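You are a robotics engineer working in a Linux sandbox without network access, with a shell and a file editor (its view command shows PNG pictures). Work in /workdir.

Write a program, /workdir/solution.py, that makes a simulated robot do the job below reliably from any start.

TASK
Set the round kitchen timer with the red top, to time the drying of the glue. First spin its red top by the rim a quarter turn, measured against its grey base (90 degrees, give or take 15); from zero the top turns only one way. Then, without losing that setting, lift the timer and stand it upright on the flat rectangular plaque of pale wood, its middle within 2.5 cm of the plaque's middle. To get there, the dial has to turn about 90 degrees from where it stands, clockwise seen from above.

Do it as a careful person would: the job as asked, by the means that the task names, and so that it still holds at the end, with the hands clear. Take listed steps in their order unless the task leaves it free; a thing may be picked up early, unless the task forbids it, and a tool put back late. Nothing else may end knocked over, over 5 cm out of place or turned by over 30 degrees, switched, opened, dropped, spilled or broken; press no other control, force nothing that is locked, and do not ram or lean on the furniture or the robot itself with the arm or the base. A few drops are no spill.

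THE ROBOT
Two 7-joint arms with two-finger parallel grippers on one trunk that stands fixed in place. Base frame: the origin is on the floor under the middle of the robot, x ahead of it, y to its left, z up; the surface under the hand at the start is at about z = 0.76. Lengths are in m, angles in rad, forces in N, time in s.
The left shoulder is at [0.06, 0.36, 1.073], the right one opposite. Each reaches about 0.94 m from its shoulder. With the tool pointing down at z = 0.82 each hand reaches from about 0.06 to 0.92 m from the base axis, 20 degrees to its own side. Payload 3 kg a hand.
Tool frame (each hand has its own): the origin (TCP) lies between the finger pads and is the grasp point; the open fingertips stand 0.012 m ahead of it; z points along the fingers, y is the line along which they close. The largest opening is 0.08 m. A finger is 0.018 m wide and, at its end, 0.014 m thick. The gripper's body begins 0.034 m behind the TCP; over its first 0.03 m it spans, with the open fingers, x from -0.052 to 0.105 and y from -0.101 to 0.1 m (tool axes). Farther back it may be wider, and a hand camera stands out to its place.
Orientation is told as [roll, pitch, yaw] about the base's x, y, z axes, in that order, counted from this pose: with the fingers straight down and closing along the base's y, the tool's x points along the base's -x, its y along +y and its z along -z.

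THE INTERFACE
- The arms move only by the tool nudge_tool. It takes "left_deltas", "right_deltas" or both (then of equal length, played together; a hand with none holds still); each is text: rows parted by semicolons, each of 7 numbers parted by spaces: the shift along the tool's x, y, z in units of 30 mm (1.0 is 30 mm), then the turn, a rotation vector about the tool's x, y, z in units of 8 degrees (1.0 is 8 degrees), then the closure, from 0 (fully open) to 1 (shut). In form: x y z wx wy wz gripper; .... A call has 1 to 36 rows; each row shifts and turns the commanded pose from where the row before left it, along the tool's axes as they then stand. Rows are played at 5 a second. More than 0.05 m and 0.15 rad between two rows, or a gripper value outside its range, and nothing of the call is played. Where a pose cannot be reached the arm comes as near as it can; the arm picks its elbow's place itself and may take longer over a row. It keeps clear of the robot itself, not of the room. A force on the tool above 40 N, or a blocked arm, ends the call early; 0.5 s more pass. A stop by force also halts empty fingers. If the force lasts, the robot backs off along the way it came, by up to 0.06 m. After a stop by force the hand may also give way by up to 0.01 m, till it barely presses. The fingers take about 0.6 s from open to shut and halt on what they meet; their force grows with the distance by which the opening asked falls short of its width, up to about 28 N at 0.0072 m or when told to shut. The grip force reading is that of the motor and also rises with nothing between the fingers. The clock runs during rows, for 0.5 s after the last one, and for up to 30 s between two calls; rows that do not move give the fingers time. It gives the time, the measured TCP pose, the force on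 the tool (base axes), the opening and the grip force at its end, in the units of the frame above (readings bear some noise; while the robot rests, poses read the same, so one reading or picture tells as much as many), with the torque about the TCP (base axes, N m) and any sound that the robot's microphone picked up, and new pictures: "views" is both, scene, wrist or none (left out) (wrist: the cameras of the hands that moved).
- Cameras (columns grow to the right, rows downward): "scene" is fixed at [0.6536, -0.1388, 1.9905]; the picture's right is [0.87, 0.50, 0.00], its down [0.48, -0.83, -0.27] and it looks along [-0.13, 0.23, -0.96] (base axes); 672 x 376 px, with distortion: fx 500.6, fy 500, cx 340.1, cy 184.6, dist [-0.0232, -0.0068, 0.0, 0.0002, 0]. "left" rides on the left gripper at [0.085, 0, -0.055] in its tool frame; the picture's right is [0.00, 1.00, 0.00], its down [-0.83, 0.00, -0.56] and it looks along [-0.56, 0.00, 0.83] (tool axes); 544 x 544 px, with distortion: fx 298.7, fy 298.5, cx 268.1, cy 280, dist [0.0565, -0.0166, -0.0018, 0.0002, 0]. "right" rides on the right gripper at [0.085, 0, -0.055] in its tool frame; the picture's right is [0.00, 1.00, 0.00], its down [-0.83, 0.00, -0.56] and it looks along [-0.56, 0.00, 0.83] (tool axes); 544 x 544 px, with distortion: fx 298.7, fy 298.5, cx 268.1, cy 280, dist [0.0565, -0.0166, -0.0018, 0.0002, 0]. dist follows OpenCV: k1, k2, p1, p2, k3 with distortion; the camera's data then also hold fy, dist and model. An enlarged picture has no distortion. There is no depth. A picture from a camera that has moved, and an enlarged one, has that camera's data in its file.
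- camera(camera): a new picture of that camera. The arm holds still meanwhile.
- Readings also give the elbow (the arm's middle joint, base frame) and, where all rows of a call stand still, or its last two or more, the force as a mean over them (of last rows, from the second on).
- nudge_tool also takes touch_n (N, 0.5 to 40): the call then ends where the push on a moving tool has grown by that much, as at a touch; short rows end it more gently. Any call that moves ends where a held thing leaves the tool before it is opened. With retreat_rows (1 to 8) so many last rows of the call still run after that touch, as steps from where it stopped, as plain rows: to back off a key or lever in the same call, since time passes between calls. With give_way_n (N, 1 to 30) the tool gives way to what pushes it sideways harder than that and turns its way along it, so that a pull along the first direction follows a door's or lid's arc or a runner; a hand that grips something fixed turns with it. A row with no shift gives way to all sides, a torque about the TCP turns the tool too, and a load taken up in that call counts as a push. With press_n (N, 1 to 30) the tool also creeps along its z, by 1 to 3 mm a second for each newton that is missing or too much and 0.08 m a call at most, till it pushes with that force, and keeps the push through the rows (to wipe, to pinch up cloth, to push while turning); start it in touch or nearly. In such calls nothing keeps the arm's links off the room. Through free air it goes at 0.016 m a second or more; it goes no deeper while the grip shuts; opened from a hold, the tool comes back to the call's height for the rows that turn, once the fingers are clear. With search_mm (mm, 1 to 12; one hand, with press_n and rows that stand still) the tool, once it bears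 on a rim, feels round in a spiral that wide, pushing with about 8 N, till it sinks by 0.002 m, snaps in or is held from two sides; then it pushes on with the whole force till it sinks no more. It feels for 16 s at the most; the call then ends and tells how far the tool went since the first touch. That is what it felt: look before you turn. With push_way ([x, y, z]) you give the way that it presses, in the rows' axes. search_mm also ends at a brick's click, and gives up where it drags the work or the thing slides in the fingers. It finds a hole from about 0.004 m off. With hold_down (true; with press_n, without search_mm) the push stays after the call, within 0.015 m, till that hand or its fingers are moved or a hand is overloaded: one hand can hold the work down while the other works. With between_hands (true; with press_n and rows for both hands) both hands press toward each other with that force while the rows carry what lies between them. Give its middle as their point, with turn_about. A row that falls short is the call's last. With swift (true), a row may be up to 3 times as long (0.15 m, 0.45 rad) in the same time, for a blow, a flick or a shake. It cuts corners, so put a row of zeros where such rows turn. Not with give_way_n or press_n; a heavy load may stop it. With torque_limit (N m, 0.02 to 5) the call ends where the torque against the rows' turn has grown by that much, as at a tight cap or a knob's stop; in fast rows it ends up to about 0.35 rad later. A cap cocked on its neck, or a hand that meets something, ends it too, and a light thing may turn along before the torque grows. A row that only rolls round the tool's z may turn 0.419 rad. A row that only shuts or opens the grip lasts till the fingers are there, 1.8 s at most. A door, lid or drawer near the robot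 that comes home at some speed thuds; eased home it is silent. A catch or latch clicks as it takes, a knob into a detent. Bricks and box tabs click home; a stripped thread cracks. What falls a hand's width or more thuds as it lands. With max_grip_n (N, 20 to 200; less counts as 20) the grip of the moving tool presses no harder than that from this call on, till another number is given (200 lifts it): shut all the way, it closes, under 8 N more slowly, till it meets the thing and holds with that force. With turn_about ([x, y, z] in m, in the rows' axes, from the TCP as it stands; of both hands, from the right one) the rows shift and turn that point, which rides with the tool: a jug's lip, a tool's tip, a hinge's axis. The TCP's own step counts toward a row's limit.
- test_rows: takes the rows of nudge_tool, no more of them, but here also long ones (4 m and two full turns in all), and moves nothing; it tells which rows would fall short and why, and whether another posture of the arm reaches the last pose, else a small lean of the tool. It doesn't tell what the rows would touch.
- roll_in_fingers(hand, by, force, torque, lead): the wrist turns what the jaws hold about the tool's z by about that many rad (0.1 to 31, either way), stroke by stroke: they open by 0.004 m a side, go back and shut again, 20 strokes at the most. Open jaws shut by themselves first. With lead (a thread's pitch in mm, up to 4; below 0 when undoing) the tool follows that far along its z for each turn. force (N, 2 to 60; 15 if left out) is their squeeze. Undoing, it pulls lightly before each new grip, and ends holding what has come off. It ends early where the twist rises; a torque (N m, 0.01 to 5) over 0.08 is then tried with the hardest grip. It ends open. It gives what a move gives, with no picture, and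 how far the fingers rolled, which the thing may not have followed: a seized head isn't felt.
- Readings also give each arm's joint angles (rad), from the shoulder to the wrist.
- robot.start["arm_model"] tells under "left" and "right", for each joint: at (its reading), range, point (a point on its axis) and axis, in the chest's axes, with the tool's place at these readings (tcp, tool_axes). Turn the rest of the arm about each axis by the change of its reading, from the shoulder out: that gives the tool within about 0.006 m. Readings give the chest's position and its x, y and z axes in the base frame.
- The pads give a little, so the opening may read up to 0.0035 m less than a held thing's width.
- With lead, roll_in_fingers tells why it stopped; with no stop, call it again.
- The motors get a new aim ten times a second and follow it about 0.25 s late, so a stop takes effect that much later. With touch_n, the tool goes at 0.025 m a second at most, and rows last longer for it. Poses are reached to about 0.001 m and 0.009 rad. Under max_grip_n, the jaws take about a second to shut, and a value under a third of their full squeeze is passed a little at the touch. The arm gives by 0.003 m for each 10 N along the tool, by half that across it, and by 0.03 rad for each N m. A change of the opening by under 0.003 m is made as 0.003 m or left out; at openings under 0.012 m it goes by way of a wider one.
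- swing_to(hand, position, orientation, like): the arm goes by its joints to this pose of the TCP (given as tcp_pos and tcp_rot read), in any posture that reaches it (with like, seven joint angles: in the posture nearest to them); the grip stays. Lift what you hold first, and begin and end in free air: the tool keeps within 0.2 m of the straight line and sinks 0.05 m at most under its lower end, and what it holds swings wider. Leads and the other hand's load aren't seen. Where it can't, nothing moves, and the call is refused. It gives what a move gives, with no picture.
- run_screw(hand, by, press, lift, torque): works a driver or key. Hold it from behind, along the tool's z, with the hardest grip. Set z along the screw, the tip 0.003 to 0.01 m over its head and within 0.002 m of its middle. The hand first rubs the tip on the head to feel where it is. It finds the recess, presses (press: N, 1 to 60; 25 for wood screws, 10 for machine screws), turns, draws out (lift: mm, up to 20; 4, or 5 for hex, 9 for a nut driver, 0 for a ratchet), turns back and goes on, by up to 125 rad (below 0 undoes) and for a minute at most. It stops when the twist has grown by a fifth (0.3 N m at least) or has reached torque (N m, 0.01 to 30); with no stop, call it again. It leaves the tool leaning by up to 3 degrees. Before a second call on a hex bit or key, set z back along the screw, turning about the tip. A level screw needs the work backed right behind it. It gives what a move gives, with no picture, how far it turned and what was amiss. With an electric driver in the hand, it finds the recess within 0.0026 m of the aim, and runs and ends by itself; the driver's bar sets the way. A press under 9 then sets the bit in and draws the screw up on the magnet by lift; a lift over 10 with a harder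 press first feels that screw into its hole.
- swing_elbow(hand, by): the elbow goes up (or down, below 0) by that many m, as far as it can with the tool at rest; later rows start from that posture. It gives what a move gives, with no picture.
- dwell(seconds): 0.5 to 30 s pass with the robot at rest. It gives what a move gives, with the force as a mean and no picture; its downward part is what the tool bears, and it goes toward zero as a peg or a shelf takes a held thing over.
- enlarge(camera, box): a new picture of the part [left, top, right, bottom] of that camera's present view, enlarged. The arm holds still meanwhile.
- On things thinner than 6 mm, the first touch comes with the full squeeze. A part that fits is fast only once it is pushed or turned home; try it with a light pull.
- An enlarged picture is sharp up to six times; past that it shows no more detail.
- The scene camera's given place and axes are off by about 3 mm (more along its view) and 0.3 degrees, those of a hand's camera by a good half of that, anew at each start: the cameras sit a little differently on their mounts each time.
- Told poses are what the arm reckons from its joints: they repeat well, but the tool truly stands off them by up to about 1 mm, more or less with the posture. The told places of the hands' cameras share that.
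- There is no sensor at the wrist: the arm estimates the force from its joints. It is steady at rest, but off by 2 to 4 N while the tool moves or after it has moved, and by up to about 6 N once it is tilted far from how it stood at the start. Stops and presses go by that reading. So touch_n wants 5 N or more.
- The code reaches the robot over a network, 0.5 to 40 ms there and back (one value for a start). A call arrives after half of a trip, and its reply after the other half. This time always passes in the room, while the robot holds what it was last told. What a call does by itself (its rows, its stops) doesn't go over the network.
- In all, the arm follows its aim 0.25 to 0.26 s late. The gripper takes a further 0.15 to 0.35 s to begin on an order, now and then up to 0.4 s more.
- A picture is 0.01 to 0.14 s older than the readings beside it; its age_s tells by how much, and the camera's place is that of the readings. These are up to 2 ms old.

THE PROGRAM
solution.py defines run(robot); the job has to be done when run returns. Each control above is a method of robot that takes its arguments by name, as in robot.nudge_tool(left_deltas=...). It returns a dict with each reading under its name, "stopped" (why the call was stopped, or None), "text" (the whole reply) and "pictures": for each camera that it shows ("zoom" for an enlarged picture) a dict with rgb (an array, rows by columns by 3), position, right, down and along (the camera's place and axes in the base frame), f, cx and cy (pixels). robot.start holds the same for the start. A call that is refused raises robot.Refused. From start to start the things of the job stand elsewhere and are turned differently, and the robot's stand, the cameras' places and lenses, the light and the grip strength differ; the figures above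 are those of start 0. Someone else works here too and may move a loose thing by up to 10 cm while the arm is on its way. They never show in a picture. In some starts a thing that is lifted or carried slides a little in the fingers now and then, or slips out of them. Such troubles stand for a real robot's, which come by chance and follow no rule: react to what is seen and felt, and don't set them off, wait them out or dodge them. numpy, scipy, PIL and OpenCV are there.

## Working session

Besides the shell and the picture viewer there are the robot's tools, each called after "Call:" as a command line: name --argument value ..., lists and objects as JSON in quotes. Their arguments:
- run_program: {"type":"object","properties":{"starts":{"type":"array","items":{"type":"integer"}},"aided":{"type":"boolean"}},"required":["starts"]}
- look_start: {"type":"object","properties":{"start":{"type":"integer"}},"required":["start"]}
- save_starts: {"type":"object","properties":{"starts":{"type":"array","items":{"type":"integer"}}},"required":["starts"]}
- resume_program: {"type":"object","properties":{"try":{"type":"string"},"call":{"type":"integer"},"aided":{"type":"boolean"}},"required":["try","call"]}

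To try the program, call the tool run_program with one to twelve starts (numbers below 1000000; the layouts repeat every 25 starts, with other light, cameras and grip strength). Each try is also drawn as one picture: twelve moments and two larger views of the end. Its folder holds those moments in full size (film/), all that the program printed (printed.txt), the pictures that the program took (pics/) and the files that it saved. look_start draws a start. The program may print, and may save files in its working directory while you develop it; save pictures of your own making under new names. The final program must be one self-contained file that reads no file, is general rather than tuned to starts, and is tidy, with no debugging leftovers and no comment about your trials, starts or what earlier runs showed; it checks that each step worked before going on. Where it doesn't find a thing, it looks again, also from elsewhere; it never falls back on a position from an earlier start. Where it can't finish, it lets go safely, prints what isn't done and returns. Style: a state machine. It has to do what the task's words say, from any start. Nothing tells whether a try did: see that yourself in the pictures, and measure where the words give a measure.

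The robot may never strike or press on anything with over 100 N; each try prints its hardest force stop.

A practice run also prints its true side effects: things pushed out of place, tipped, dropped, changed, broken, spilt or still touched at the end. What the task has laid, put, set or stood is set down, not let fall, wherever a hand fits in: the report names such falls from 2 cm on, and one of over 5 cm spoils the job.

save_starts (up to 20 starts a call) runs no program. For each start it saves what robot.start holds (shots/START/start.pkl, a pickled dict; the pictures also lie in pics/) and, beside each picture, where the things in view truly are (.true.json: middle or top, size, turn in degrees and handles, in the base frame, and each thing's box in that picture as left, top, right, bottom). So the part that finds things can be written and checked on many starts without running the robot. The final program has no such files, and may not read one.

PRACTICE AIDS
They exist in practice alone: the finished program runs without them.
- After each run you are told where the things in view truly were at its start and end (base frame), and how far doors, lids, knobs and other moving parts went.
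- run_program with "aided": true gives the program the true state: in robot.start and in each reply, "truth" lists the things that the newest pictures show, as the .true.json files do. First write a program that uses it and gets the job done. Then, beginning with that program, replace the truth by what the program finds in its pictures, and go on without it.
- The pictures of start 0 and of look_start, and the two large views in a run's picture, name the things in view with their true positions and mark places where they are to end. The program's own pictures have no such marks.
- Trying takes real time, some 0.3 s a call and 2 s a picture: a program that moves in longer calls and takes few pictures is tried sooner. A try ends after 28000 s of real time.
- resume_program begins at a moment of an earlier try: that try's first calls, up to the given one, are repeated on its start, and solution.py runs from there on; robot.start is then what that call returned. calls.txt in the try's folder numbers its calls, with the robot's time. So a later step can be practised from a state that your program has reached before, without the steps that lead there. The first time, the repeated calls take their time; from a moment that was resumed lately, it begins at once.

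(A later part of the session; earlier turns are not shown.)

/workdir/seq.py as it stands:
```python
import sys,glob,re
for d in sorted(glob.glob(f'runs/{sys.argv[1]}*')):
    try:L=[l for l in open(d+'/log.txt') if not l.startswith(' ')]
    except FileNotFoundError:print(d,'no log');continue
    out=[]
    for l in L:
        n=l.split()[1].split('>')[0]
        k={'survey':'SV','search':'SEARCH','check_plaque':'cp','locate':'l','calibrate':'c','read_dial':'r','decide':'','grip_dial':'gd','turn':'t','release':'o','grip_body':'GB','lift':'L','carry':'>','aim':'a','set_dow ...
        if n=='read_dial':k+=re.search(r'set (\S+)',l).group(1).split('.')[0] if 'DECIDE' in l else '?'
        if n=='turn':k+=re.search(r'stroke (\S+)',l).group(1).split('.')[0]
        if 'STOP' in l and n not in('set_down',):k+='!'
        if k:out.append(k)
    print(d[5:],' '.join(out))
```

Call:
run_program --starts '[13,14,15,16,17,18,20]'

```text
start 13: the program ran to its end; ended at 86 s after 76 calls; force stops 0; side effects: none; picture: runs/014_start13/film.png
truly, at the start (base frame, m): dial middle [0.487, 0.284, 0.808], turned to 0.0 degrees (shut 0.0, open 355.0); kitchen timer middle [0.487, 0.284, 0.777], turned 162.0 degrees; wooden plaque middle [0.426, -0.028, 0.764], turned 124.0 degrees; wooden craft stick middle [0.71, 0.055, 0.761], turned -4.0 degrees; low spacer block middle [0.713, 0.351, 0.768], turned -97.0 degrees; large wooden heart middle [0.859, -0.01, 0.761], turned -85.0 degrees; sanding block middle [0.78, -0.23, 0.775], turned 0.0 degrees; vintage label card middle [0.77, 0.412, 0.76], turned -91.0 degrees; glass mixing mat middle [0.713, 0.218, 0.762], turned -90.0 degrees; coral ranunculus middle [0.806, 0.455, 0.777], turned -90.0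 degrees; pen cap middle [0.894, 0.11, 0.765], turned -180.0 degrees; white daisy middle [0.817, 0.425, 0.769], turned -90.0 degrees; art brush middle [0.92, -0.1, 0.765], turned 0.0 degrees; art brush middle [0.92, -0.128, 0.765], turned 0.0 degrees; art brush middle [0.92, -0.156, 0.765], turned 0.0 degrees; black fine-liner pen middle [0.893, 0.165, 0.765], turned -180.0 degrees
truly, at the end (base frame, m): dial middle [0.428, -0.026, 0.817], turned to 92.2 degrees (shut 0.0, open 355.0); kitchen timer middle [0.428, -0.026, 0.786], turned 153.0 degrees; wooden plaque middle [0.427, -0.029, 0.764], turned 124.0 degrees; wooden craft stick middle [0.71, 0.055, 0.761], turned -4.0 degrees; glass mixing mat middle [0.713, 0.218, 0.762], turned -90.0 degrees
truly, parts that move: dial turns from 0 (shut) to 355 (open) degrees: 0 at the start, 0 to 95 on the way, 92.2 at the end; piano lid turns from 12 (shut) to 96 (open) degrees: 11.9 at the start, 11.9 to 11.9 on the way, 11.9 at the end
scenario blind
Done: the dial reads 93 degrees, and the timer stands 2 mm from the middle of the plaque.

start 14: the program ran to its end; ended at 70 s after 73 calls; force stops 0; side effects: none; picture: runs/014_start14/film.png
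truly, at the start (base frame, m): dial middle [0.527, 0.111, 0.808], turned to 0.0 degrees (shut 0.0, open 355.0); kitchen timer middle [0.527, 0.111, 0.777], turned -70.0 degrees; wooden plaque middle [0.475, -0.176, 0.764], turned 5.0 degrees; low spacer block middle [0.713, 0.301, 0.768], turned -97.0 degrees; vintage label card middle [0.77, 0.362, 0.76], turned -91.0 degrees; glass mixing mat middle [0.713, 0.168, 0.762], turned -90.0 degrees; coral ranunculus middle [0.806, 0.405, 0.777], turned -90.0 degrees; white daisy middle [0.817, 0.375, 0.769], turned -90.0 degrees; sprig of pearl buds middle [0.85, 0.274, 0.765], turned -90.0 degrees; sanding block middle [0.78, -0.28, 0.775], turned 0.0 degrees; wooden craft stick middle [0.71, 0.005, 0.761], turned -4.0 degrees; rolled paper rose middle [0.869, 0.281, 0.768], turned -90.0 degrees; tall support block middle [0.805, 0.589, 0.853], turned -90.0 degrees; peach daisy middle [0.898, 0.368, 0.777], turned -90.0 degrees; white rosebud middle [0.896, 0.292, 0.774], turned -90.0 degrees; peach daisy middle [0.896, 0.254, 0.784], turned -90.0 degrees
truly, at the end (base frame, m): dial middle [0.475, -0.177, 0.817], turned to 96.9 degrees (shut 0.0, open 355.0); kitchen timer middle [0.475, -0.177, 0.786], turned -83.0 degrees; wooden plaque middle [0.476, -0.178, 0.764], turned 5.0 degrees; wooden craft stick middle [0.71, 0.005, 0.761], turned -4.0 degrees; sanding block middle [0.78, -0.28, 0.775], turned 0.0 degrees
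truly, parts that move: dial turns from 0 (shut) to 355 (open) degrees: 0 at the start, 0 to 100 on the way, 96.9 at the end
scenario 0.037
Done: the dial reads 97 degrees, and the timer stands 2 mm from the middle of the plaque.

start 15: the program ran to its end; ended at 88 s after 80 calls; force stops 0; side effects: none; picture: runs/014_start15/film.png
truly, at the start (base frame, m): dial middle [0.54, 0.098, 0.808], turned to 0.0 degrees (shut 0.0, open 355.0); kitchen timer middle [0.54, 0.098, 0.777], turned -88.0 degrees; wooden plaque middle [0.52, -0.083, 0.764], turned 55.0 degrees; sanding block middle [0.78, -0.18, 0.775], turned 0.0 degrees; sponge middle [0.95, -0.185, 0.776]; art brush middle [0.92, -0.106, 0.765], turned 0.0 degrees; glass mixing mat middle [0.713, 0.268, 0.762], turned -90.0 degrees; art brush middle [0.92, -0.078, 0.765], turned 0.0 degrees; wooden craft stick middle [0.71, 0.105, 0.761], turned -4.0 degrees; art brush middle [0.92, -0.05, 0.765], turned 0.0 degrees; large wooden heart middle [0.859, 0.04, 0.761], turned -85.0 degrees; low spacer block middle [0.713, 0.401, 0.768], turned -97.0 degrees
truly, at the end (base frame, m): dial middle [0.52, -0.081, 0.817], turned to 84.4 degrees (shut 0.0, open 355.0); kitchen timer middle [0.52, -0.081, 0.786], turned -96.0 degrees; wooden plaque middle [0.525, -0.086, 0.764], turned 57.0 degrees; wooden craft stick middle [0.71, 0.105, 0.761], turned -4.0 degrees; sanding block middle [0.78, -0.18, 0.775], turned 0.0 degrees; large wooden heart middle [0.859, 0.04, 0.761], turned -85.0 degrees; glass mixing mat middle [0.713, 0.268, 0.762], turned -90.0 degrees; art brush middle [0.92, -0.078, 0.765], turned 0.0 degrees; art brush middle [0.92, -0.05, 0.765], turned 0.0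 degrees; art brush middle [0.92, -0.106, 0.765], turned 0.0 degrees
truly, parts that move: dial turns from 0 (shut) to 355 (open) degrees: 0 at the start, 0 to 94.4 on the way, 84.4 at the end
scenario 0.045
Done: the dial reads 85 degrees, and the timer stands 8 mm from the middle of the plaque.

start 16: the program ran to its end; ended at 96 s after 88 calls; force stops 0; side effects: none; picture: runs/014_start16/film.png
truly, at the start (base frame, m): dial middle [0.549, -0.093, 0.808], turned to 0.0 degrees (shut 0.0, open 355.0); kitchen timer middle [0.549, -0.093, 0.777], turned 126.0 degrees; wooden plaque middle [0.441, -0.248, 0.764], turned 54.0 degrees; wooden craft stick middle [0.71, 0.005, 0.761], turned -4.0 degrees; glass mixing mat middle [0.713, 0.168, 0.762], turned -90.0 degrees; sanding block middle [0.78, -0.28, 0.775], turned 0.0 degrees; low spacer block middle [0.713, 0.301, 0.768], turned -97.0 degrees
truly, at the end (base frame, m): dial middle [0.451, -0.259, 0.817], turned to 94.5 degrees (shut 0.0, open 355.0); kitchen timer middle [0.451, -0.259, 0.786], turned 160.0 degrees; wooden plaque middle [0.453, -0.257, 0.764], turned 55.0 degrees; sanding block middle [0.78, -0.28, 0.775], turned 0.0 degrees; wooden craft stick middle [0.71, 0.005, 0.761], turned -4.0 degrees
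truly, parts that move: dial turns from 0 (shut) to 355 (open) degrees: 0 at the start, 0 to 100.8 on the way, 94.5 at the end
scenario 0.056
Done: the dial reads 95 degrees, and the timer stands 1 mm from the middle of the plaque.

start 17: the program ran to its end; ended at 68 s after 68 calls; force stops 0; side effects: none; picture: runs/014_start17/film.png
truly, at the start (base frame, m): dial middle [0.541, 0.092, 0.808], turned to 0.0 degrees (shut 0.0, open 355.0); kitchen timer middle [0.541, 0.092, 0.777], turned -78.0 degrees; wooden plaque middle [0.566, -0.044, 0.764], turned 130.0 degrees; glass mixing mat middle [0.663, 0.218, 0.762], turned -90.0 degrees; sanding block middle [0.73, -0.23, 0.775], turned 0.0 degrees; low spacer block middle [0.663, 0.351, 0.768], turned -97.0 degrees; wooden craft stick middle [0.66, 0.055, 0.761], turned -4.0 degrees; vintage label card middle [0.72, 0.412, 0.76], turned -91.0 degrees; sprig of pearl buds middle [0.8, 0.324, 0.765], turned -90.0 degrees; white daisy middle [0.767, 0.425, 0.769], turned -90.0 degrees; rolled paper rose middle [0.819, 0.331, 0.768], turned -90.0 degrees; large wooden heart middle [0.809, -0.01, 0.761], turned -85.0 degrees; coral ranunculus middle [0.756, 0.455, 0.777], turned -90.0 degrees; art brush middle [0.87, -0.156, 0.765], turned 0.0 degrees; art brush middle [0.87, -0.128, 0.765], turned 0.0 degrees; black fine-liner pen middle [0.843, 0.165, 0.765], turned -180.0 degrees
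truly, at the end (base frame, m): dial middle [0.563, -0.044, 0.817], turned to 92.4 degrees (shut 0.0, open 355.0); kitchen timer middle [0.563, -0.044, 0.786], turned -81.0 degrees; wooden plaque middle [0.566, -0.045, 0.764], turned 130.0 degrees; wooden craft stick middle [0.66, 0.055, 0.761], turned -4.0 degrees; sanding block middle [0.73, -0.23, 0.775], turned 0.0 degrees; large wooden heart middle [0.809, -0.01, 0.761], turned -85.0 degrees; glass mixing mat middle [0.663, 0.218, 0.762], turned -90.0 degrees; pen cap middle [0.844, 0.11, 0.765], turned -180.0 degrees; art brush middle [0.87, -0.1, 0.765], turned 0.0 degrees; art brush middle [0.87, -0.128, 0.765], turned 0.0 degrees; black fine-liner pen middle [0.843, 0.165, 0.765], turned -180.0 degrees; art brush middle [0.87, -0.156, 0.765], turned 0.0 degrees; tin of gilding wax middle [0.92, 0.05, 0.768], turned -90.0 degrees; low spacer block middle [0.663, 0.351, 0.768], turned -97.0 degrees; sponge middle [0.9, -0.235, 0.776]
truly, parts that move: dial turns from 0 (shut) to 355 (open) degrees: 0 at the start, 0 to 95.1 on the way, 92.4 at the end
scenario moved
Done: the dial reads 93 degrees, and the timer stands 3 mm from the middle of the plaque.

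start 18: the program ran to its end; ended at 128 s after 106 calls; force stops 0; side effects: none; picture: runs/014_start18/film.png
truly, at the start (base frame, m): dial middle [0.653, -0.021, 0.808], turned to 0.0 degrees (shut 0.0, open 355.0); kitchen timer middle [0.653, -0.021, 0.777], turned 104.0 degrees; wooden plaque middle [0.604, -0.239, 0.764], turned 16.0 degrees; glass mixing mat middle [0.763, 0.168, 0.762], turned -90.0 degrees; sanding block middle [0.83, -0.28, 0.775], turned 0.0 degrees; wooden craft stick middle [0.76, 0.005, 0.761], turned -4.0 degrees; low spacer block middle [0.763, 0.301, 0.768], turned -97.0 degrees
truly, at the end (base frame, m): dial middle [0.6, -0.24, 0.817], turned to 88.4 degrees (shut 0.0, open 355.0); kitchen timer middle [0.6, -0.24, 0.786], turned 95.0 degrees; wooden plaque middle [0.605, -0.239, 0.764], turned 16.0 degrees; sanding block middle [0.83, -0.28, 0.775], turned 0.0 degrees; wooden craft stick middle [0.76, 0.005, 0.761], turned -4.0 degrees; large wooden heart middle [0.909, -0.06, 0.761], turned -85.0 degrees; art brush middle [0.97, -0.206, 0.765], turned 0.0 degrees; art brush middle [0.97, -0.178, 0.765], turned 0.0 degrees; art brush middle [0.97, -0.15, 0.765], turned 0.0 degrees; sponge middle [1.0, -0.285, 0.776]
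truly, parts that move: dial turns from 0 (shut) to 355 (open) degrees: 0 at the start, 0 to 94.3 on the way, 88.4 at the end
scenario giveup
Not done: the timer is not seen to stand on the middle of the plaque.

start 20: the program ran to its end; ended at 110 s after 94 calls; force stops 0; side effects: none; picture: runs/014_start20/film.png
truly, at the start (base frame, m): dial middle [0.522, 0.205, 0.808], turned to 0.0 degrees (shut 0.0, open 355.0); kitchen timer middle [0.522, 0.205, 0.777], turned -1.0 degrees; wooden plaque middle [0.568, -0.172, 0.764], turned 30.0 degrees; low spacer block middle [0.713, 0.351, 0.768], turned -97.0 degrees; glass mixing mat middle [0.713, 0.218, 0.762], turned -90.0 degrees; vintage label card middle [0.77, 0.412, 0.76], turned -91.0 degrees; sanding block middle [0.78, -0.23, 0.775], turned 0.0 degrees; wooden craft stick middle [0.71, 0.055, 0.761], turned -4.0 degrees; white daisy middle [0.817, 0.425, 0.769], turned -90.0 degrees; coral ranunculus middle [0.806, 0.455, 0.777], turned -90.0 degrees; sprig of pearl buds middle [0.85, 0.324, 0.765], turned -90.0 degrees; rolled paper rose middle [0.869, 0.331, 0.768], turned -90.0 degrees; peach daisy middle [0.896, 0.304, 0.784], turned -90.0 degrees; white rosebud middle [0.896, 0.342, 0.774], turned -90.0 degrees; black fine-liner pen middle [0.893, 0.165, 0.765], turned 180.0 degrees; peach daisy middle [0.898, 0.418, 0.777], turned -90.0 degrees
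truly, at the end (base frame, m): dial middle [0.565, -0.173, 0.817], turned to 89.4 degrees (shut 0.0, open 355.0); kitchen timer middle [0.565, -0.173, 0.786], turned -7.0 degrees; wooden plaque middle [0.568, -0.172, 0.764], turned 30.0 degrees; sanding block middle [0.78, -0.23, 0.775], turned 0.0 degrees; wooden craft stick middle [0.71, 0.055, 0.761], turned -4.0 degrees; large wooden heart middle [0.859, -0.01, 0.761], turned -85.0 degrees; art brush middle [0.92, -0.156, 0.765], turned 0.0 degrees; art brush middle [0.92, -0.128, 0.765], turned 0.0 degrees; art brush middle [0.92, -0.1, 0.765], turned 0.0 degrees; sponge middle [0.95, -0.235, 0.776]
truly, parts that move: dial turns from 0 (shut) to 355 (open) degrees: 0 at the start, 0 to 95.5 on the way, 89.4 at the end
scenario relay
Done: the dial reads 90 degrees, and the timer stands 0 mm from the middle of the plaque.
```

```bash
cd /workdir && python3 seq.py 014
```

```text
014_start13 SV SEARCH cp SV SEARCH cp l c l r-0 gd t103 o l r94 GB L > > > > a d o l r92 v
014_start14 SV cp l c l r0 gd t102 o l r99 GB L > > > > a o l r98 GB L > > a d o l r97 v
014_start15 SV cp l c l r0 gd t102 o l r93 GB L > > > a o l r86 GB L > > a d o l r85 v
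014_start16 SV cp l l c l r0 gd t103 o l r99 GB L > > > a o l r97 GB L > > a > > a d o l r95 v
014_start17 SV cp l l c l r0 gd t103 o l r94 GB L > > > a > > a d o l r92 v
014_start18 SV cp l l c l r0 gd o l l r0 gd t102 o l r93 GB L > >! >! o l l r90 GB L! >! o l r88 GB L > > > a GIVEUP
014_start20 SV cp l c l r0 gd t102 o l r94 GB L > > > d SV cp l c l r91 GB L > > > a d o l r90 v
```

```bash
cd /workdir && ls && wc -l src/*.py && cat src/a_vision.py
```

```text
cal.py
col.py
data.py
dev.sh
e1.py
lib.py
mk.sh
pics
runs
seq.py
sheet.py
shots
solution.py
src
start0
tab.py
tv.py
tv2.py
tv3.py
tv4.py
tv5.py
tv6.py
tv7.py
tv8.py
v.py
  431 src/a_vision.py
  502 src/b_job.py
   32 src/y_force.py
   49 src/z_dev.py
 1014 total
"""Set the kitchen timer by a quarter turn, then stand it on the wooden plaque.

One hand grips the red top by its rim and turns it while it presses the timer onto the table,
so that the base stays behind. The hand camera then reads the scale against the index mark on
the base, and further strokes make up what is missing. The timer is carried low, gripped across
top and base together, and set down by touch. `Job` is the state machine that does this.
"""
from collections import Counter
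from dataclasses import dataclass, field
from enum import Enum, auto

import cv2
import numpy as np
from scipy.optimize import least_squares
from scipy.spatial.transform import Rotation

UP = np.array([0.0, 0.0, 1.0])
TABLE_Z = 0.76

# The timer; heights count from its foot.
RADIUS = 0.0312
CAP_PROFILE = ((RADIUS, 0.0505), (0.0285, 0.0574), (0.0200, 0.0615))  # (radius, height)
BODY_PROFILE = ((RADIUS, 0.0),) + CAP_PROFILE
CAP_HEIGHT = 0.056
SCALE_HEIGHTS = (0.0362, 0.0505)
MARK_HEIGHTS = (0.025, 0.031)

PLAQUE_SIZE = (0.12, 0.07)
PLAQUE_THICKNESS = 0.009


# ---------------------------------------------------------------------------- geometry

def wrap(angle):
    """The same angle between -pi and pi."""
    return (angle + np.pi) % (2 * np.pi) - np.pi


def heading(angle):
    """The level unit vector at this azimuth."""
    return np.array([np.cos(angle), np.sin(angle), 0.0])


def azimuth(vector):
    return float(np.arctan2(vector[1], vector[0]))


def apart(a, b):
    """The level distance between two points."""
    return float(np.hypot(a[0] - b[0], a[1] - b[1]))


def at_height(point, z):
    return np.array([point[0], point[1], z])


def leaning(lean):
    """The rotation matrix for a lean, which is a rotation vector about the base's x and y."""
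    return Rotation.from_rotvec([lean[0], lean[1], 0.0]).as_matrix()


def rings(profile, count=72):
    """Points on the circles of a turned profile."""
    angles = np.linspace(0, 2 * np.pi, count, endpoint=False)
    return np.vstack([np.column_stack([r * np.cos(angles), r * np.sin(angles), np.full(count, z)])
                      for r, z in profile])


CAP_POINTS = rings(CAP_PROFILE)
BODY_POINTS = rings(BODY_PROFILE)


@dataclass
class Timer:
    """Where the timer is: the middle of its foot, and how it leans."""
    foot: np.ndarray
    lean: np.ndarray = field(default_factory=lambda: np.zeros(2))

    @property
    def tilt(self):
        return float(np.linalg.norm(self.lean))

    def place(self, points):
        """Points of the timer in the base frame."""
        return self.foot + np.asarray(points) @ leaning(self.lean).T

    def on_axis(self, height):
        return self.place(UP * height)


@dataclass
class Plaque:
    """The middle of the plaque's top, the azimuth of its length, and how well it was seen."""
    middle: np.ndarray
    turn: float
    quality: float


class View:
    """A picture with its camera, which `shift` moves from its told place."""

    def __init__(self, picture, shift=0.0):
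        self.rgb = np.asarray(picture["rgb"])
        self.position = np.asarray(picture["position"], float) + shift
        self.axes = np.array([picture[name] for name in ("right", "down", "along")], float)
        self.focal = np.array([picture["f"], picture.get("fy", picture["f"])], float)
        self.centre = np.array([picture["cx"], picture["cy"]], float)
        self.dist = np.asarray(picture.get("dist", np.zeros(5)), float)
        self.size = np.array(self.rgb.shape[1::-1])
        self.open = np.ones(self.rgb.shape[:2], np.float32)  # 0 where something is in the way

    def project(self, points):
        """The pixels of points; those far out of view come to lie outside the picture."""
        local = (np.asarray(points) - self.position) @ self.axes.T
        x, y = (np.clip(local[..., i] / np.maximum(local[..., 2], 1e-4), -1.4, 1.4) for i in (0, 1))
        k1, k2, p1, p2, k3 = self.dist
        r2 = x * x + y * y
        radial = 1 + r2 * (k1 + r2 * (k2 + r2 * k3))
        bent = np.stack([x * radial + 2 * p1 * x * y + p2 * (r2 + 2 * x * x),
                         y * radial + 2 * p2 * x * y + p1 * (r2 + 2 * y * y)], -1)
        return bent * self.focal + self.centre

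    def point_at(self, pixel, z):
        """Where a pixel's ray meets the level z, or None."""
        bent = ((np.asarray(pixel, float) - self.centre) / self.focal).reshape(1, 1, 2)
        ray = np.append(cv2.undistortPoints(bent, np.eye(3), self.dist), 1.0) @ self.axes
        if ray[2] > -0.1 or z > self.position[2]:
            return None
        return self.position + ray * (z - self.position[2]) / ray[2]

    def pixels_per_metre(self, point):
        return self.focal[0] / max((point - self.position) @ self.axes[2], 0.02)

    def sample(self, image, grid):
        """The image's values at a grid of points; 0 outside the picture."""
        pixels = self.project(grid).astype(np.float32)
        return cv2.remap(image, pixels[..., 0], pixels[..., 1], cv2.INTER_LINEAR)

    def hide(self, points, margin=4):
        """Take what lies behind the hull of these points as unseen."""
        hull = cv2.convexHull(self.project(points).round().astype(np.int32))
        cv2.fillConvexPoly(self.open, hull, 0.0)
        cv2.polylines(self.open, [hull], True, 0.0, 2 * margin)

    def log_colour(self, blur=0.8):
        return np.log(cv2.GaussianBlur(self.rgb.astype(np.float32), (0, 0), blur) + 6)


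# ---------------------------------------------------------------------------- seeing the timer

def redness(view):
    """High on red; about zero on grey and on wood, in any light."""
    red, green, blue = cv2.split(view.log_colour())
    return red - green - np.abs(green - blue)


def red_outlines(view):
    """The convex outlines of the compact red patches, without thin stripes that hang on them."""
    count, labels, stats, _ = cv2.connectedComponentsWithStats((redness(view) > 0.35).astype(np.uint8))
    for label in range(1, count):
        area = stats[label, cv2.CC_STAT_AREA]
        if area < 40:
            continue
        width = max(3, int(0.07 * np.sqrt(area)) | 1)
        disc = cv2.getStructuringElement(cv2.MORPH_ELLIPSE, (width, width))
        patch = cv2.morphologyEx((labels == label).astype(np.uint8), cv2.MORPH_OPEN, disc)
        contours, _ = cv2.findContours(patch, cv2.RETR_EXTERNAL, cv2.CHAIN_APPROX_NONE)
        if contours:
            yield cv2.convexHull(max(contours, key=cv2.contourArea))[:, 0].astype(np.float32)


def spot_timer(view, table_z):
    """The red patch most like the timer's top, as its likeness from 0 to 1 and the timer (or None)."""
    best = (0.0, None)
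    for outline in red_outlines(view):
        cap = view.point_at((outline.min(0) + outline.max(0)) / 2, table_z + CAP_HEIGHT)
        if cap is None or len(outline) < 5:
            continue
        timer = Timer(at_height(cap, table_z))
        model = cv2.convexHull(view.project(timer.place(CAP_POINTS)).astype(np.float32))
        shared = cv2.intersectConvexConvex(outline, model)[0]
        likeness = shared / (cv2.contourArea(outline) + cv2.contourArea(model) - shared)
        if likeness > best[0]:
            best = (likeness, timer)
    return best


def fit_cap(view, outline, guess, may_lean=False, near_side=False):
    """Fit the red top's shape to its outline; gives the timer and the typical misfit in m.

    With `near_side` only the edge toward the hand camera counts, as between the fingers the far
    edge is out of view or mirrors the hand.
    """
    angles = np.linspace(np.pi, 2 * np.pi, 40) if near_side else np.linspace(0, 2 * np.pi, 72, endpoint=False)
    ways = np.column_stack([np.cos(angles), np.sin(angles)])
    tips = outline[(outline @ ways.T).argmax(0)]
    whole = np.all((tips > 2) & (tips < view.size - 3), axis=1)
    if whole.mean() < 0.6:
        return guess, np.inf
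    ways, extent = ways[whole], (tips * ways).sum(1)[whole] + 0.3
    cap = guess.on_axis(CAP_HEIGHT)
    per_mm = view.pixels_per_metre(cap) / 1000

    def posed(x):
        lean = guess.lean + x[3:] / 30 if may_lean else guess.lean
        return Timer(cap + x[:3] / 1000 - leaning(lean) @ UP * CAP_HEIGHT, lean)

    def misfit(x):
        return ((view.project(posed(x).place(CAP_POINTS)) @ ways.T).max(0) - extent) / per_mm

    x = np.zeros(5 if may_lean else 3)
    for loss in ("soft_l1", "cauchy"):
        x = least_squares(misfit, x, loss=loss, f_scale=0.3, max_nfev=40).x
    return posed(x), float(np.percentile(np.abs(misfit(x)), 70)) / 1000


def measure_timer(view, guess):
    """The timer in a close view of its whole top, or None."""
    outline = max(red_outlines(view), key=cv2.contourArea, default=None)
    if outline is None:
        return None
    timer, misfit = fit_cap(view, outline, Timer(guess.foot))
    tilted, tilted_misfit = fit_cap(view, outline, timer, may_lean=True)
    if tilted.tilt > np.radians(4) and tilted_misfit < 0.5 * misfit:
        timer, misfit = tilted, tilted_misfit
    return timer if misfit < 0.0008 else None


def measure_between_fingers(view, guess):
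    """The timer where it is at or between the fingers, or None."""
    outline = max(red_outlines(view), key=cv2.contourArea, default=None)
    if outline is None:
        return None
    timer, misfit = fit_cap(view, outline, guess, near_side=True)
    return timer if misfit < 0.0015 else None


# ---------------------------------------------------------------------------- reading the dial

AZIMUTH_STEP = np.radians(0.5)
HEIGHT_STEP = 0.00025


def arc(x, y, rx, ry, start, end):
    return [(x + rx * np.cos(a), y + ry * np.sin(a)) for a in np.radians(np.linspace(start, end, 16))]


# Strokes of the numerals in a box from -1 to 1 each way. The scale has no number at 30 minutes.
NUMERALS = {
    "0": arc(0, 0, 1, 1, 0, 180) + arc(0, 0, 1, 1, 180, 360),
    "1": [(-0.9, 0.6), (0.1, 1), (0.1, -1), (-1.1, -1), (1.1, -1)],
    "2": arc(0, 0.5, 0.95, 0.5, 170, -35) + [(-1, -0.8), (-1, -1), (1.2, -1)],
    "4": [(0.6, -1.1), (0.6, 1), (-1.2, -0.5), (1.3, -0.5)],
    "5": [(1, 1), (-0.75, 1), (-0.85, 0.05)] + arc(0, -0.35, 1.05, 0.65, 135, -155),
}
NUMBERED_MINUTES = (0, 10, 20, 40, 50)


def draw_scale():
    """The scale's ink, unrolled counterclockwise from zero, with its top row first."""
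    fine = 8
    columns = round(2 * np.pi / AZIMUTH_STEP)
    rows = round((SCALE_HEIGHTS[1] - SCALE_HEIGHTS[0]) / HEIGHT_STEP)
    ink = np.zeros((rows * fine, columns * fine), np.uint8)

    def stroke(minute, points, width):
        along, height = np.array(points).T
        for lap in (0, 2 * np.pi):
            column = (np.radians(6 * minute) + lap + along / RADIUS) / AZIMUTH_STEP + 0.5
            pixels = np.column_stack([column, (SCALE_HEIGHTS[1] - height) / HEIGHT_STEP]) * fine
            cv2.polylines(ink, [pixels.round().astype(np.int32)], False, 255, round(width / HEIGHT_STEP * fine))

    for minute in range(60):
        top, width = (0.0414, 0.0004) if minute % 5 else (0.0430, 0.0006)
        stroke(minute, [(0, SCALE_HEIGHTS[0]), (0, top)], width)
    for minute in NUMBERED_MINUTES:
        number = str(minute)
        for place, numeral in enumerate(number):
            middle = (place - (len(number) - 1) / 2) * 0.0042
            stroke(minute, [(middle + 0.0013 * x, 0.0468 + 0.0023 * y) for x, y in NUMERALS[numeral]], 0.0009)
    return cv2.resize(ink, (columns, rows), interpolation=cv2.INTER_AREA).astype(np.float32) / 255


SCALE_INK = draw_scale()


def unroll(view, image, timer, angles, heights):
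    """The image on the timer's side, with a row for each height and a column for each azimuth."""
    angle, height = np.meshgrid(angles, heights)
    return view.sample(image, timer.place(np.stack([RADIUS * np.cos(angle), RADIUS * np.sin(angle), height], -1)))


def facing_angles(view, timer):
    """The azimuths on the timer's side that are turned toward the camera."""
    facing = azimuth(leaning(timer.lean).T @ (view.position - timer.foot))
    return facing + np.arange(-104, 105) * AZIMUTH_STEP


def find_zero(view, timer):
    """The azimuth of the scale's zero, or None where the scale can't be read."""
    slack = 4
    angles = facing_angles(view, timer)
    heights = SCALE_HEIGHTS[1] - (np.arange(slack, len(SCALE_INK) - slack) + 0.5) * HEIGHT_STEP
    band = unroll(view, view.rgb[..., 0].astype(np.float32), timer, angles, heights)
    paper = cv2.blur(cv2.morphologyEx(band, cv2.MORPH_CLOSE, np.ones((1, 15))), (9, 1)) + 1
    ink = cv2.GaussianBlur(1 - band / paper, (0, 0), 1.2)
    scale = cv2.GaussianBlur(np.hstack([SCALE_INK, SCALE_INK[:, :len(angles) - 1]]), (0, 0), 1.4)
    match = cv2.matchTemplate(scale, ink, cv2.TM_CCOEFF_NORMED).max(0)
    best = int(match.argmax())
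    rivals = np.abs(wrap((np.arange(len(match)) - best) * AZIMUTH_STEP)) > np.radians(9)
    if match[best] < 0.55 or match[best] - match[rivals].max() < 0.015:
        return None
    return wrap(angles[0] - best * AZIMUTH_STEP)


def find_mark(view, timer):
    """The azimuth of the red index mark on the base, or None where it is not in view."""
    angles = facing_angles(view, timer)
    strip = unroll(view, redness(view), timer, angles, np.linspace(*MARK_HEIGHTS, 12))
    level = np.median(strip, axis=0)
    level = np.convolve(level - np.median(level), np.ones(5) / 5, "same")
    red = np.flatnonzero(level > level.max() / 2)
    if level.max() < 0.25 or red[0] < 3 or red[-1] > len(angles) - 4:
        return None
    if (red[-1] - red[0]) * AZIMUTH_STEP > np.radians(10):
        return None
    return wrap(angles[red].mean())


# ---------------------------------------------------------------------------- seeing the plaque

CLEARLY_SEEN = 0.72  # the least quality of a plaque in a close view


class WoodMap:
    """A view laid flat on the level of the plaque's top, which tells wood from the grey table."""
    RIM = 0.014  # the width of the strip round the plaque that is to be free of wood

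    def __init__(self, view, middle, half_sizes, step):
        self.step = step
        xs, ys = (middle[i] + np.arange(-half_sizes[i], half_sizes[i], step) for i in (0, 1))
        x, y = np.meshgrid(xs, ys, indexing="ij")
        self.grid = np.stack([x, y, np.full_like(x, middle[2])], -1)
        blur = np.clip(0.5 * step * view.pixels_per_metre(middle), 0.8, 2.5)
        self.colour = view.sample(view.log_colour(blur), self.grid)
        framed = view.sample(np.ones_like(view.open), self.grid) > 0.99
        seen = view.sample(view.open, self.grid) > 0.99
        red, green, blue = cv2.split(self.colour)
        yellow = (red + green) / 2 - blue
        grey = np.percentile(yellow[seen], 20) if seen.any() else 0.0
        wood = np.clip((yellow - grey - 0.10) / 0.12, 0, 1) * seen
        self.framed = framed & ~self.floor((wood > 0.3) | ~framed)
        self.seen = seen & self.framed
        self.wood = np.float32(wood * self.seen)

    def floor(self, wooden):
        """The wood that is too wide to be the plaque: the floor, seen past the table's edge."""
        radius = 0.65 * PLAQUE_SIZE[1] / self.step
        cores = cv2.distanceTransform(cv2.medianBlur(np.uint8(wooden), 3), cv2.DIST_L2, 5) > radius
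        return wooden & (cv2.distanceTransform(np.uint8(~cores), cv2.DIST_L2, 5) < radius + 2)

    def shapes(self, offsets, turn):
        """For offsets from a plaque's middle: which lie on it, and which in the strip round it."""
        beyond = np.maximum(np.abs(offsets @ heading(turn)) - PLAQUE_SIZE[0] / 2,
                            np.abs(offsets @ heading(turn + np.pi / 2)) - PLAQUE_SIZE[1] / 2)
        return beyond < 0, (beyond > 0.002) & (beyond < 0.002 + self.RIM)

    def scores(self, turn):
        """For a plaque at each grid point: the wood it explains, less what speaks against it."""
        half = int(0.095 / self.step)
        x, y = np.mgrid[-half:half + 1, -half:half + 1] * self.step
        inside, rim = self.shapes(np.stack([x, y, 0 * x], -1), turn)
        inside, rim = (np.float32(shape / shape.sum()) for shape in (inside, rim))
        wood = cv2.filter2D(self.wood, -1, 2 * inside - rim, borderType=cv2.BORDER_CONSTANT)
        return wood - cv2.filter2D(np.float32(self.seen), -1, inside, borderType=cv2.BORDER_CONSTANT)

    def judge(self, middle, turn, least_framed):
        """How well a plaque there agrees with what is seen of it, from 0 to 1."""
        inside, rim = self.shapes(self.grid - middle, turn)
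        cells = np.prod(PLAQUE_SIZE) / self.step ** 2
        if self.framed[inside].sum() < least_framed * cells or self.seen[inside].sum() < 0.08 * cells:
            return 0.0
        if self.framed[rim].mean() < 0.8 * least_framed:
            return 0.0
        inside, rim = inside & self.seen, rim & self.seen
        table = rim & (self.wood < 0.5)
        if not table.any():
            return 0.0
        red, green, blue = np.median(self.colour[inside], 0) - np.median(self.colour[table], 0)
        if not (green > 0.1 and 0.12 < green - blue < 0.36 and red - green < 0.18):  # pale wood, not cork
            return 0.0
        return float(self.wood[inside].mean() - self.wood[rim].mean())

    def search(self, least_framed):
        """The places that look like the plaque, best first."""
        turns = np.radians(np.arange(0, 180, 5))
        scores = np.array([self.scores(turn) for turn in turns])
        score, turn = scores.max(0), turns[scores.argmax(0)]
        found = []
        for _ in range(5):
            best = np.unravel_index(score.argmax(), score.shape)
            middle = self.grid[best]
            found.append(Plaque(middle, turn[best], self.judge(middle, turn[best], least_framed)))
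            score[np.linalg.norm(self.grid - middle, axis=-1) < 0.07] = -np.inf
        return sorted((p for p in found if p.quality > 0.6), key=lambda p: -p.quality)

    def refine(self, plaque):
        """The plaque that fits best among those which lie nearly as this one does."""
        turns = plaque.turn + np.radians(np.arange(-12, 13, 3))
        away = np.linalg.norm(self.grid - plaque.middle, axis=-1)
        scores = np.array([self.scores(turn) for turn in turns]) - np.where(away < 0.014, 2 * away, np.inf)
        turn, row, column = np.unravel_index(scores.argmax(), scores.shape)
        middle = self.grid[row, column]
        return Plaque(middle, turns[turn], self.judge(middle, turns[turn], least_framed=0.3))


def spot_plaques(view, table_z):
    """Whatever may be the plaque, anywhere that the hands reach."""
    middle = np.array([0.55, 0.0, table_z + PLAQUE_THICKNESS])
    return WoodMap(view, middle, (0.4, 0.7), 0.004).search(least_framed=0.7)


def find_plaque_near(view, last, least_framed):
    """The plaque in a close view: where it was last seen, or else near there; or None."""
    wood = WoodMap(view, last.middle, (0.22, 0.22), 0.002)
    plaque = wood.refine(last)
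    if apart(plaque.middle, last.middle) > 0.01:
        plaque = wood.refine(plaque)
    if plaque.quality < CLEARLY_SEEN:
        plaque = next(iter(wood.search(least_framed)), plaque)
    return plaque if plaque.quality >= CLEARLY_SEEN else None
```

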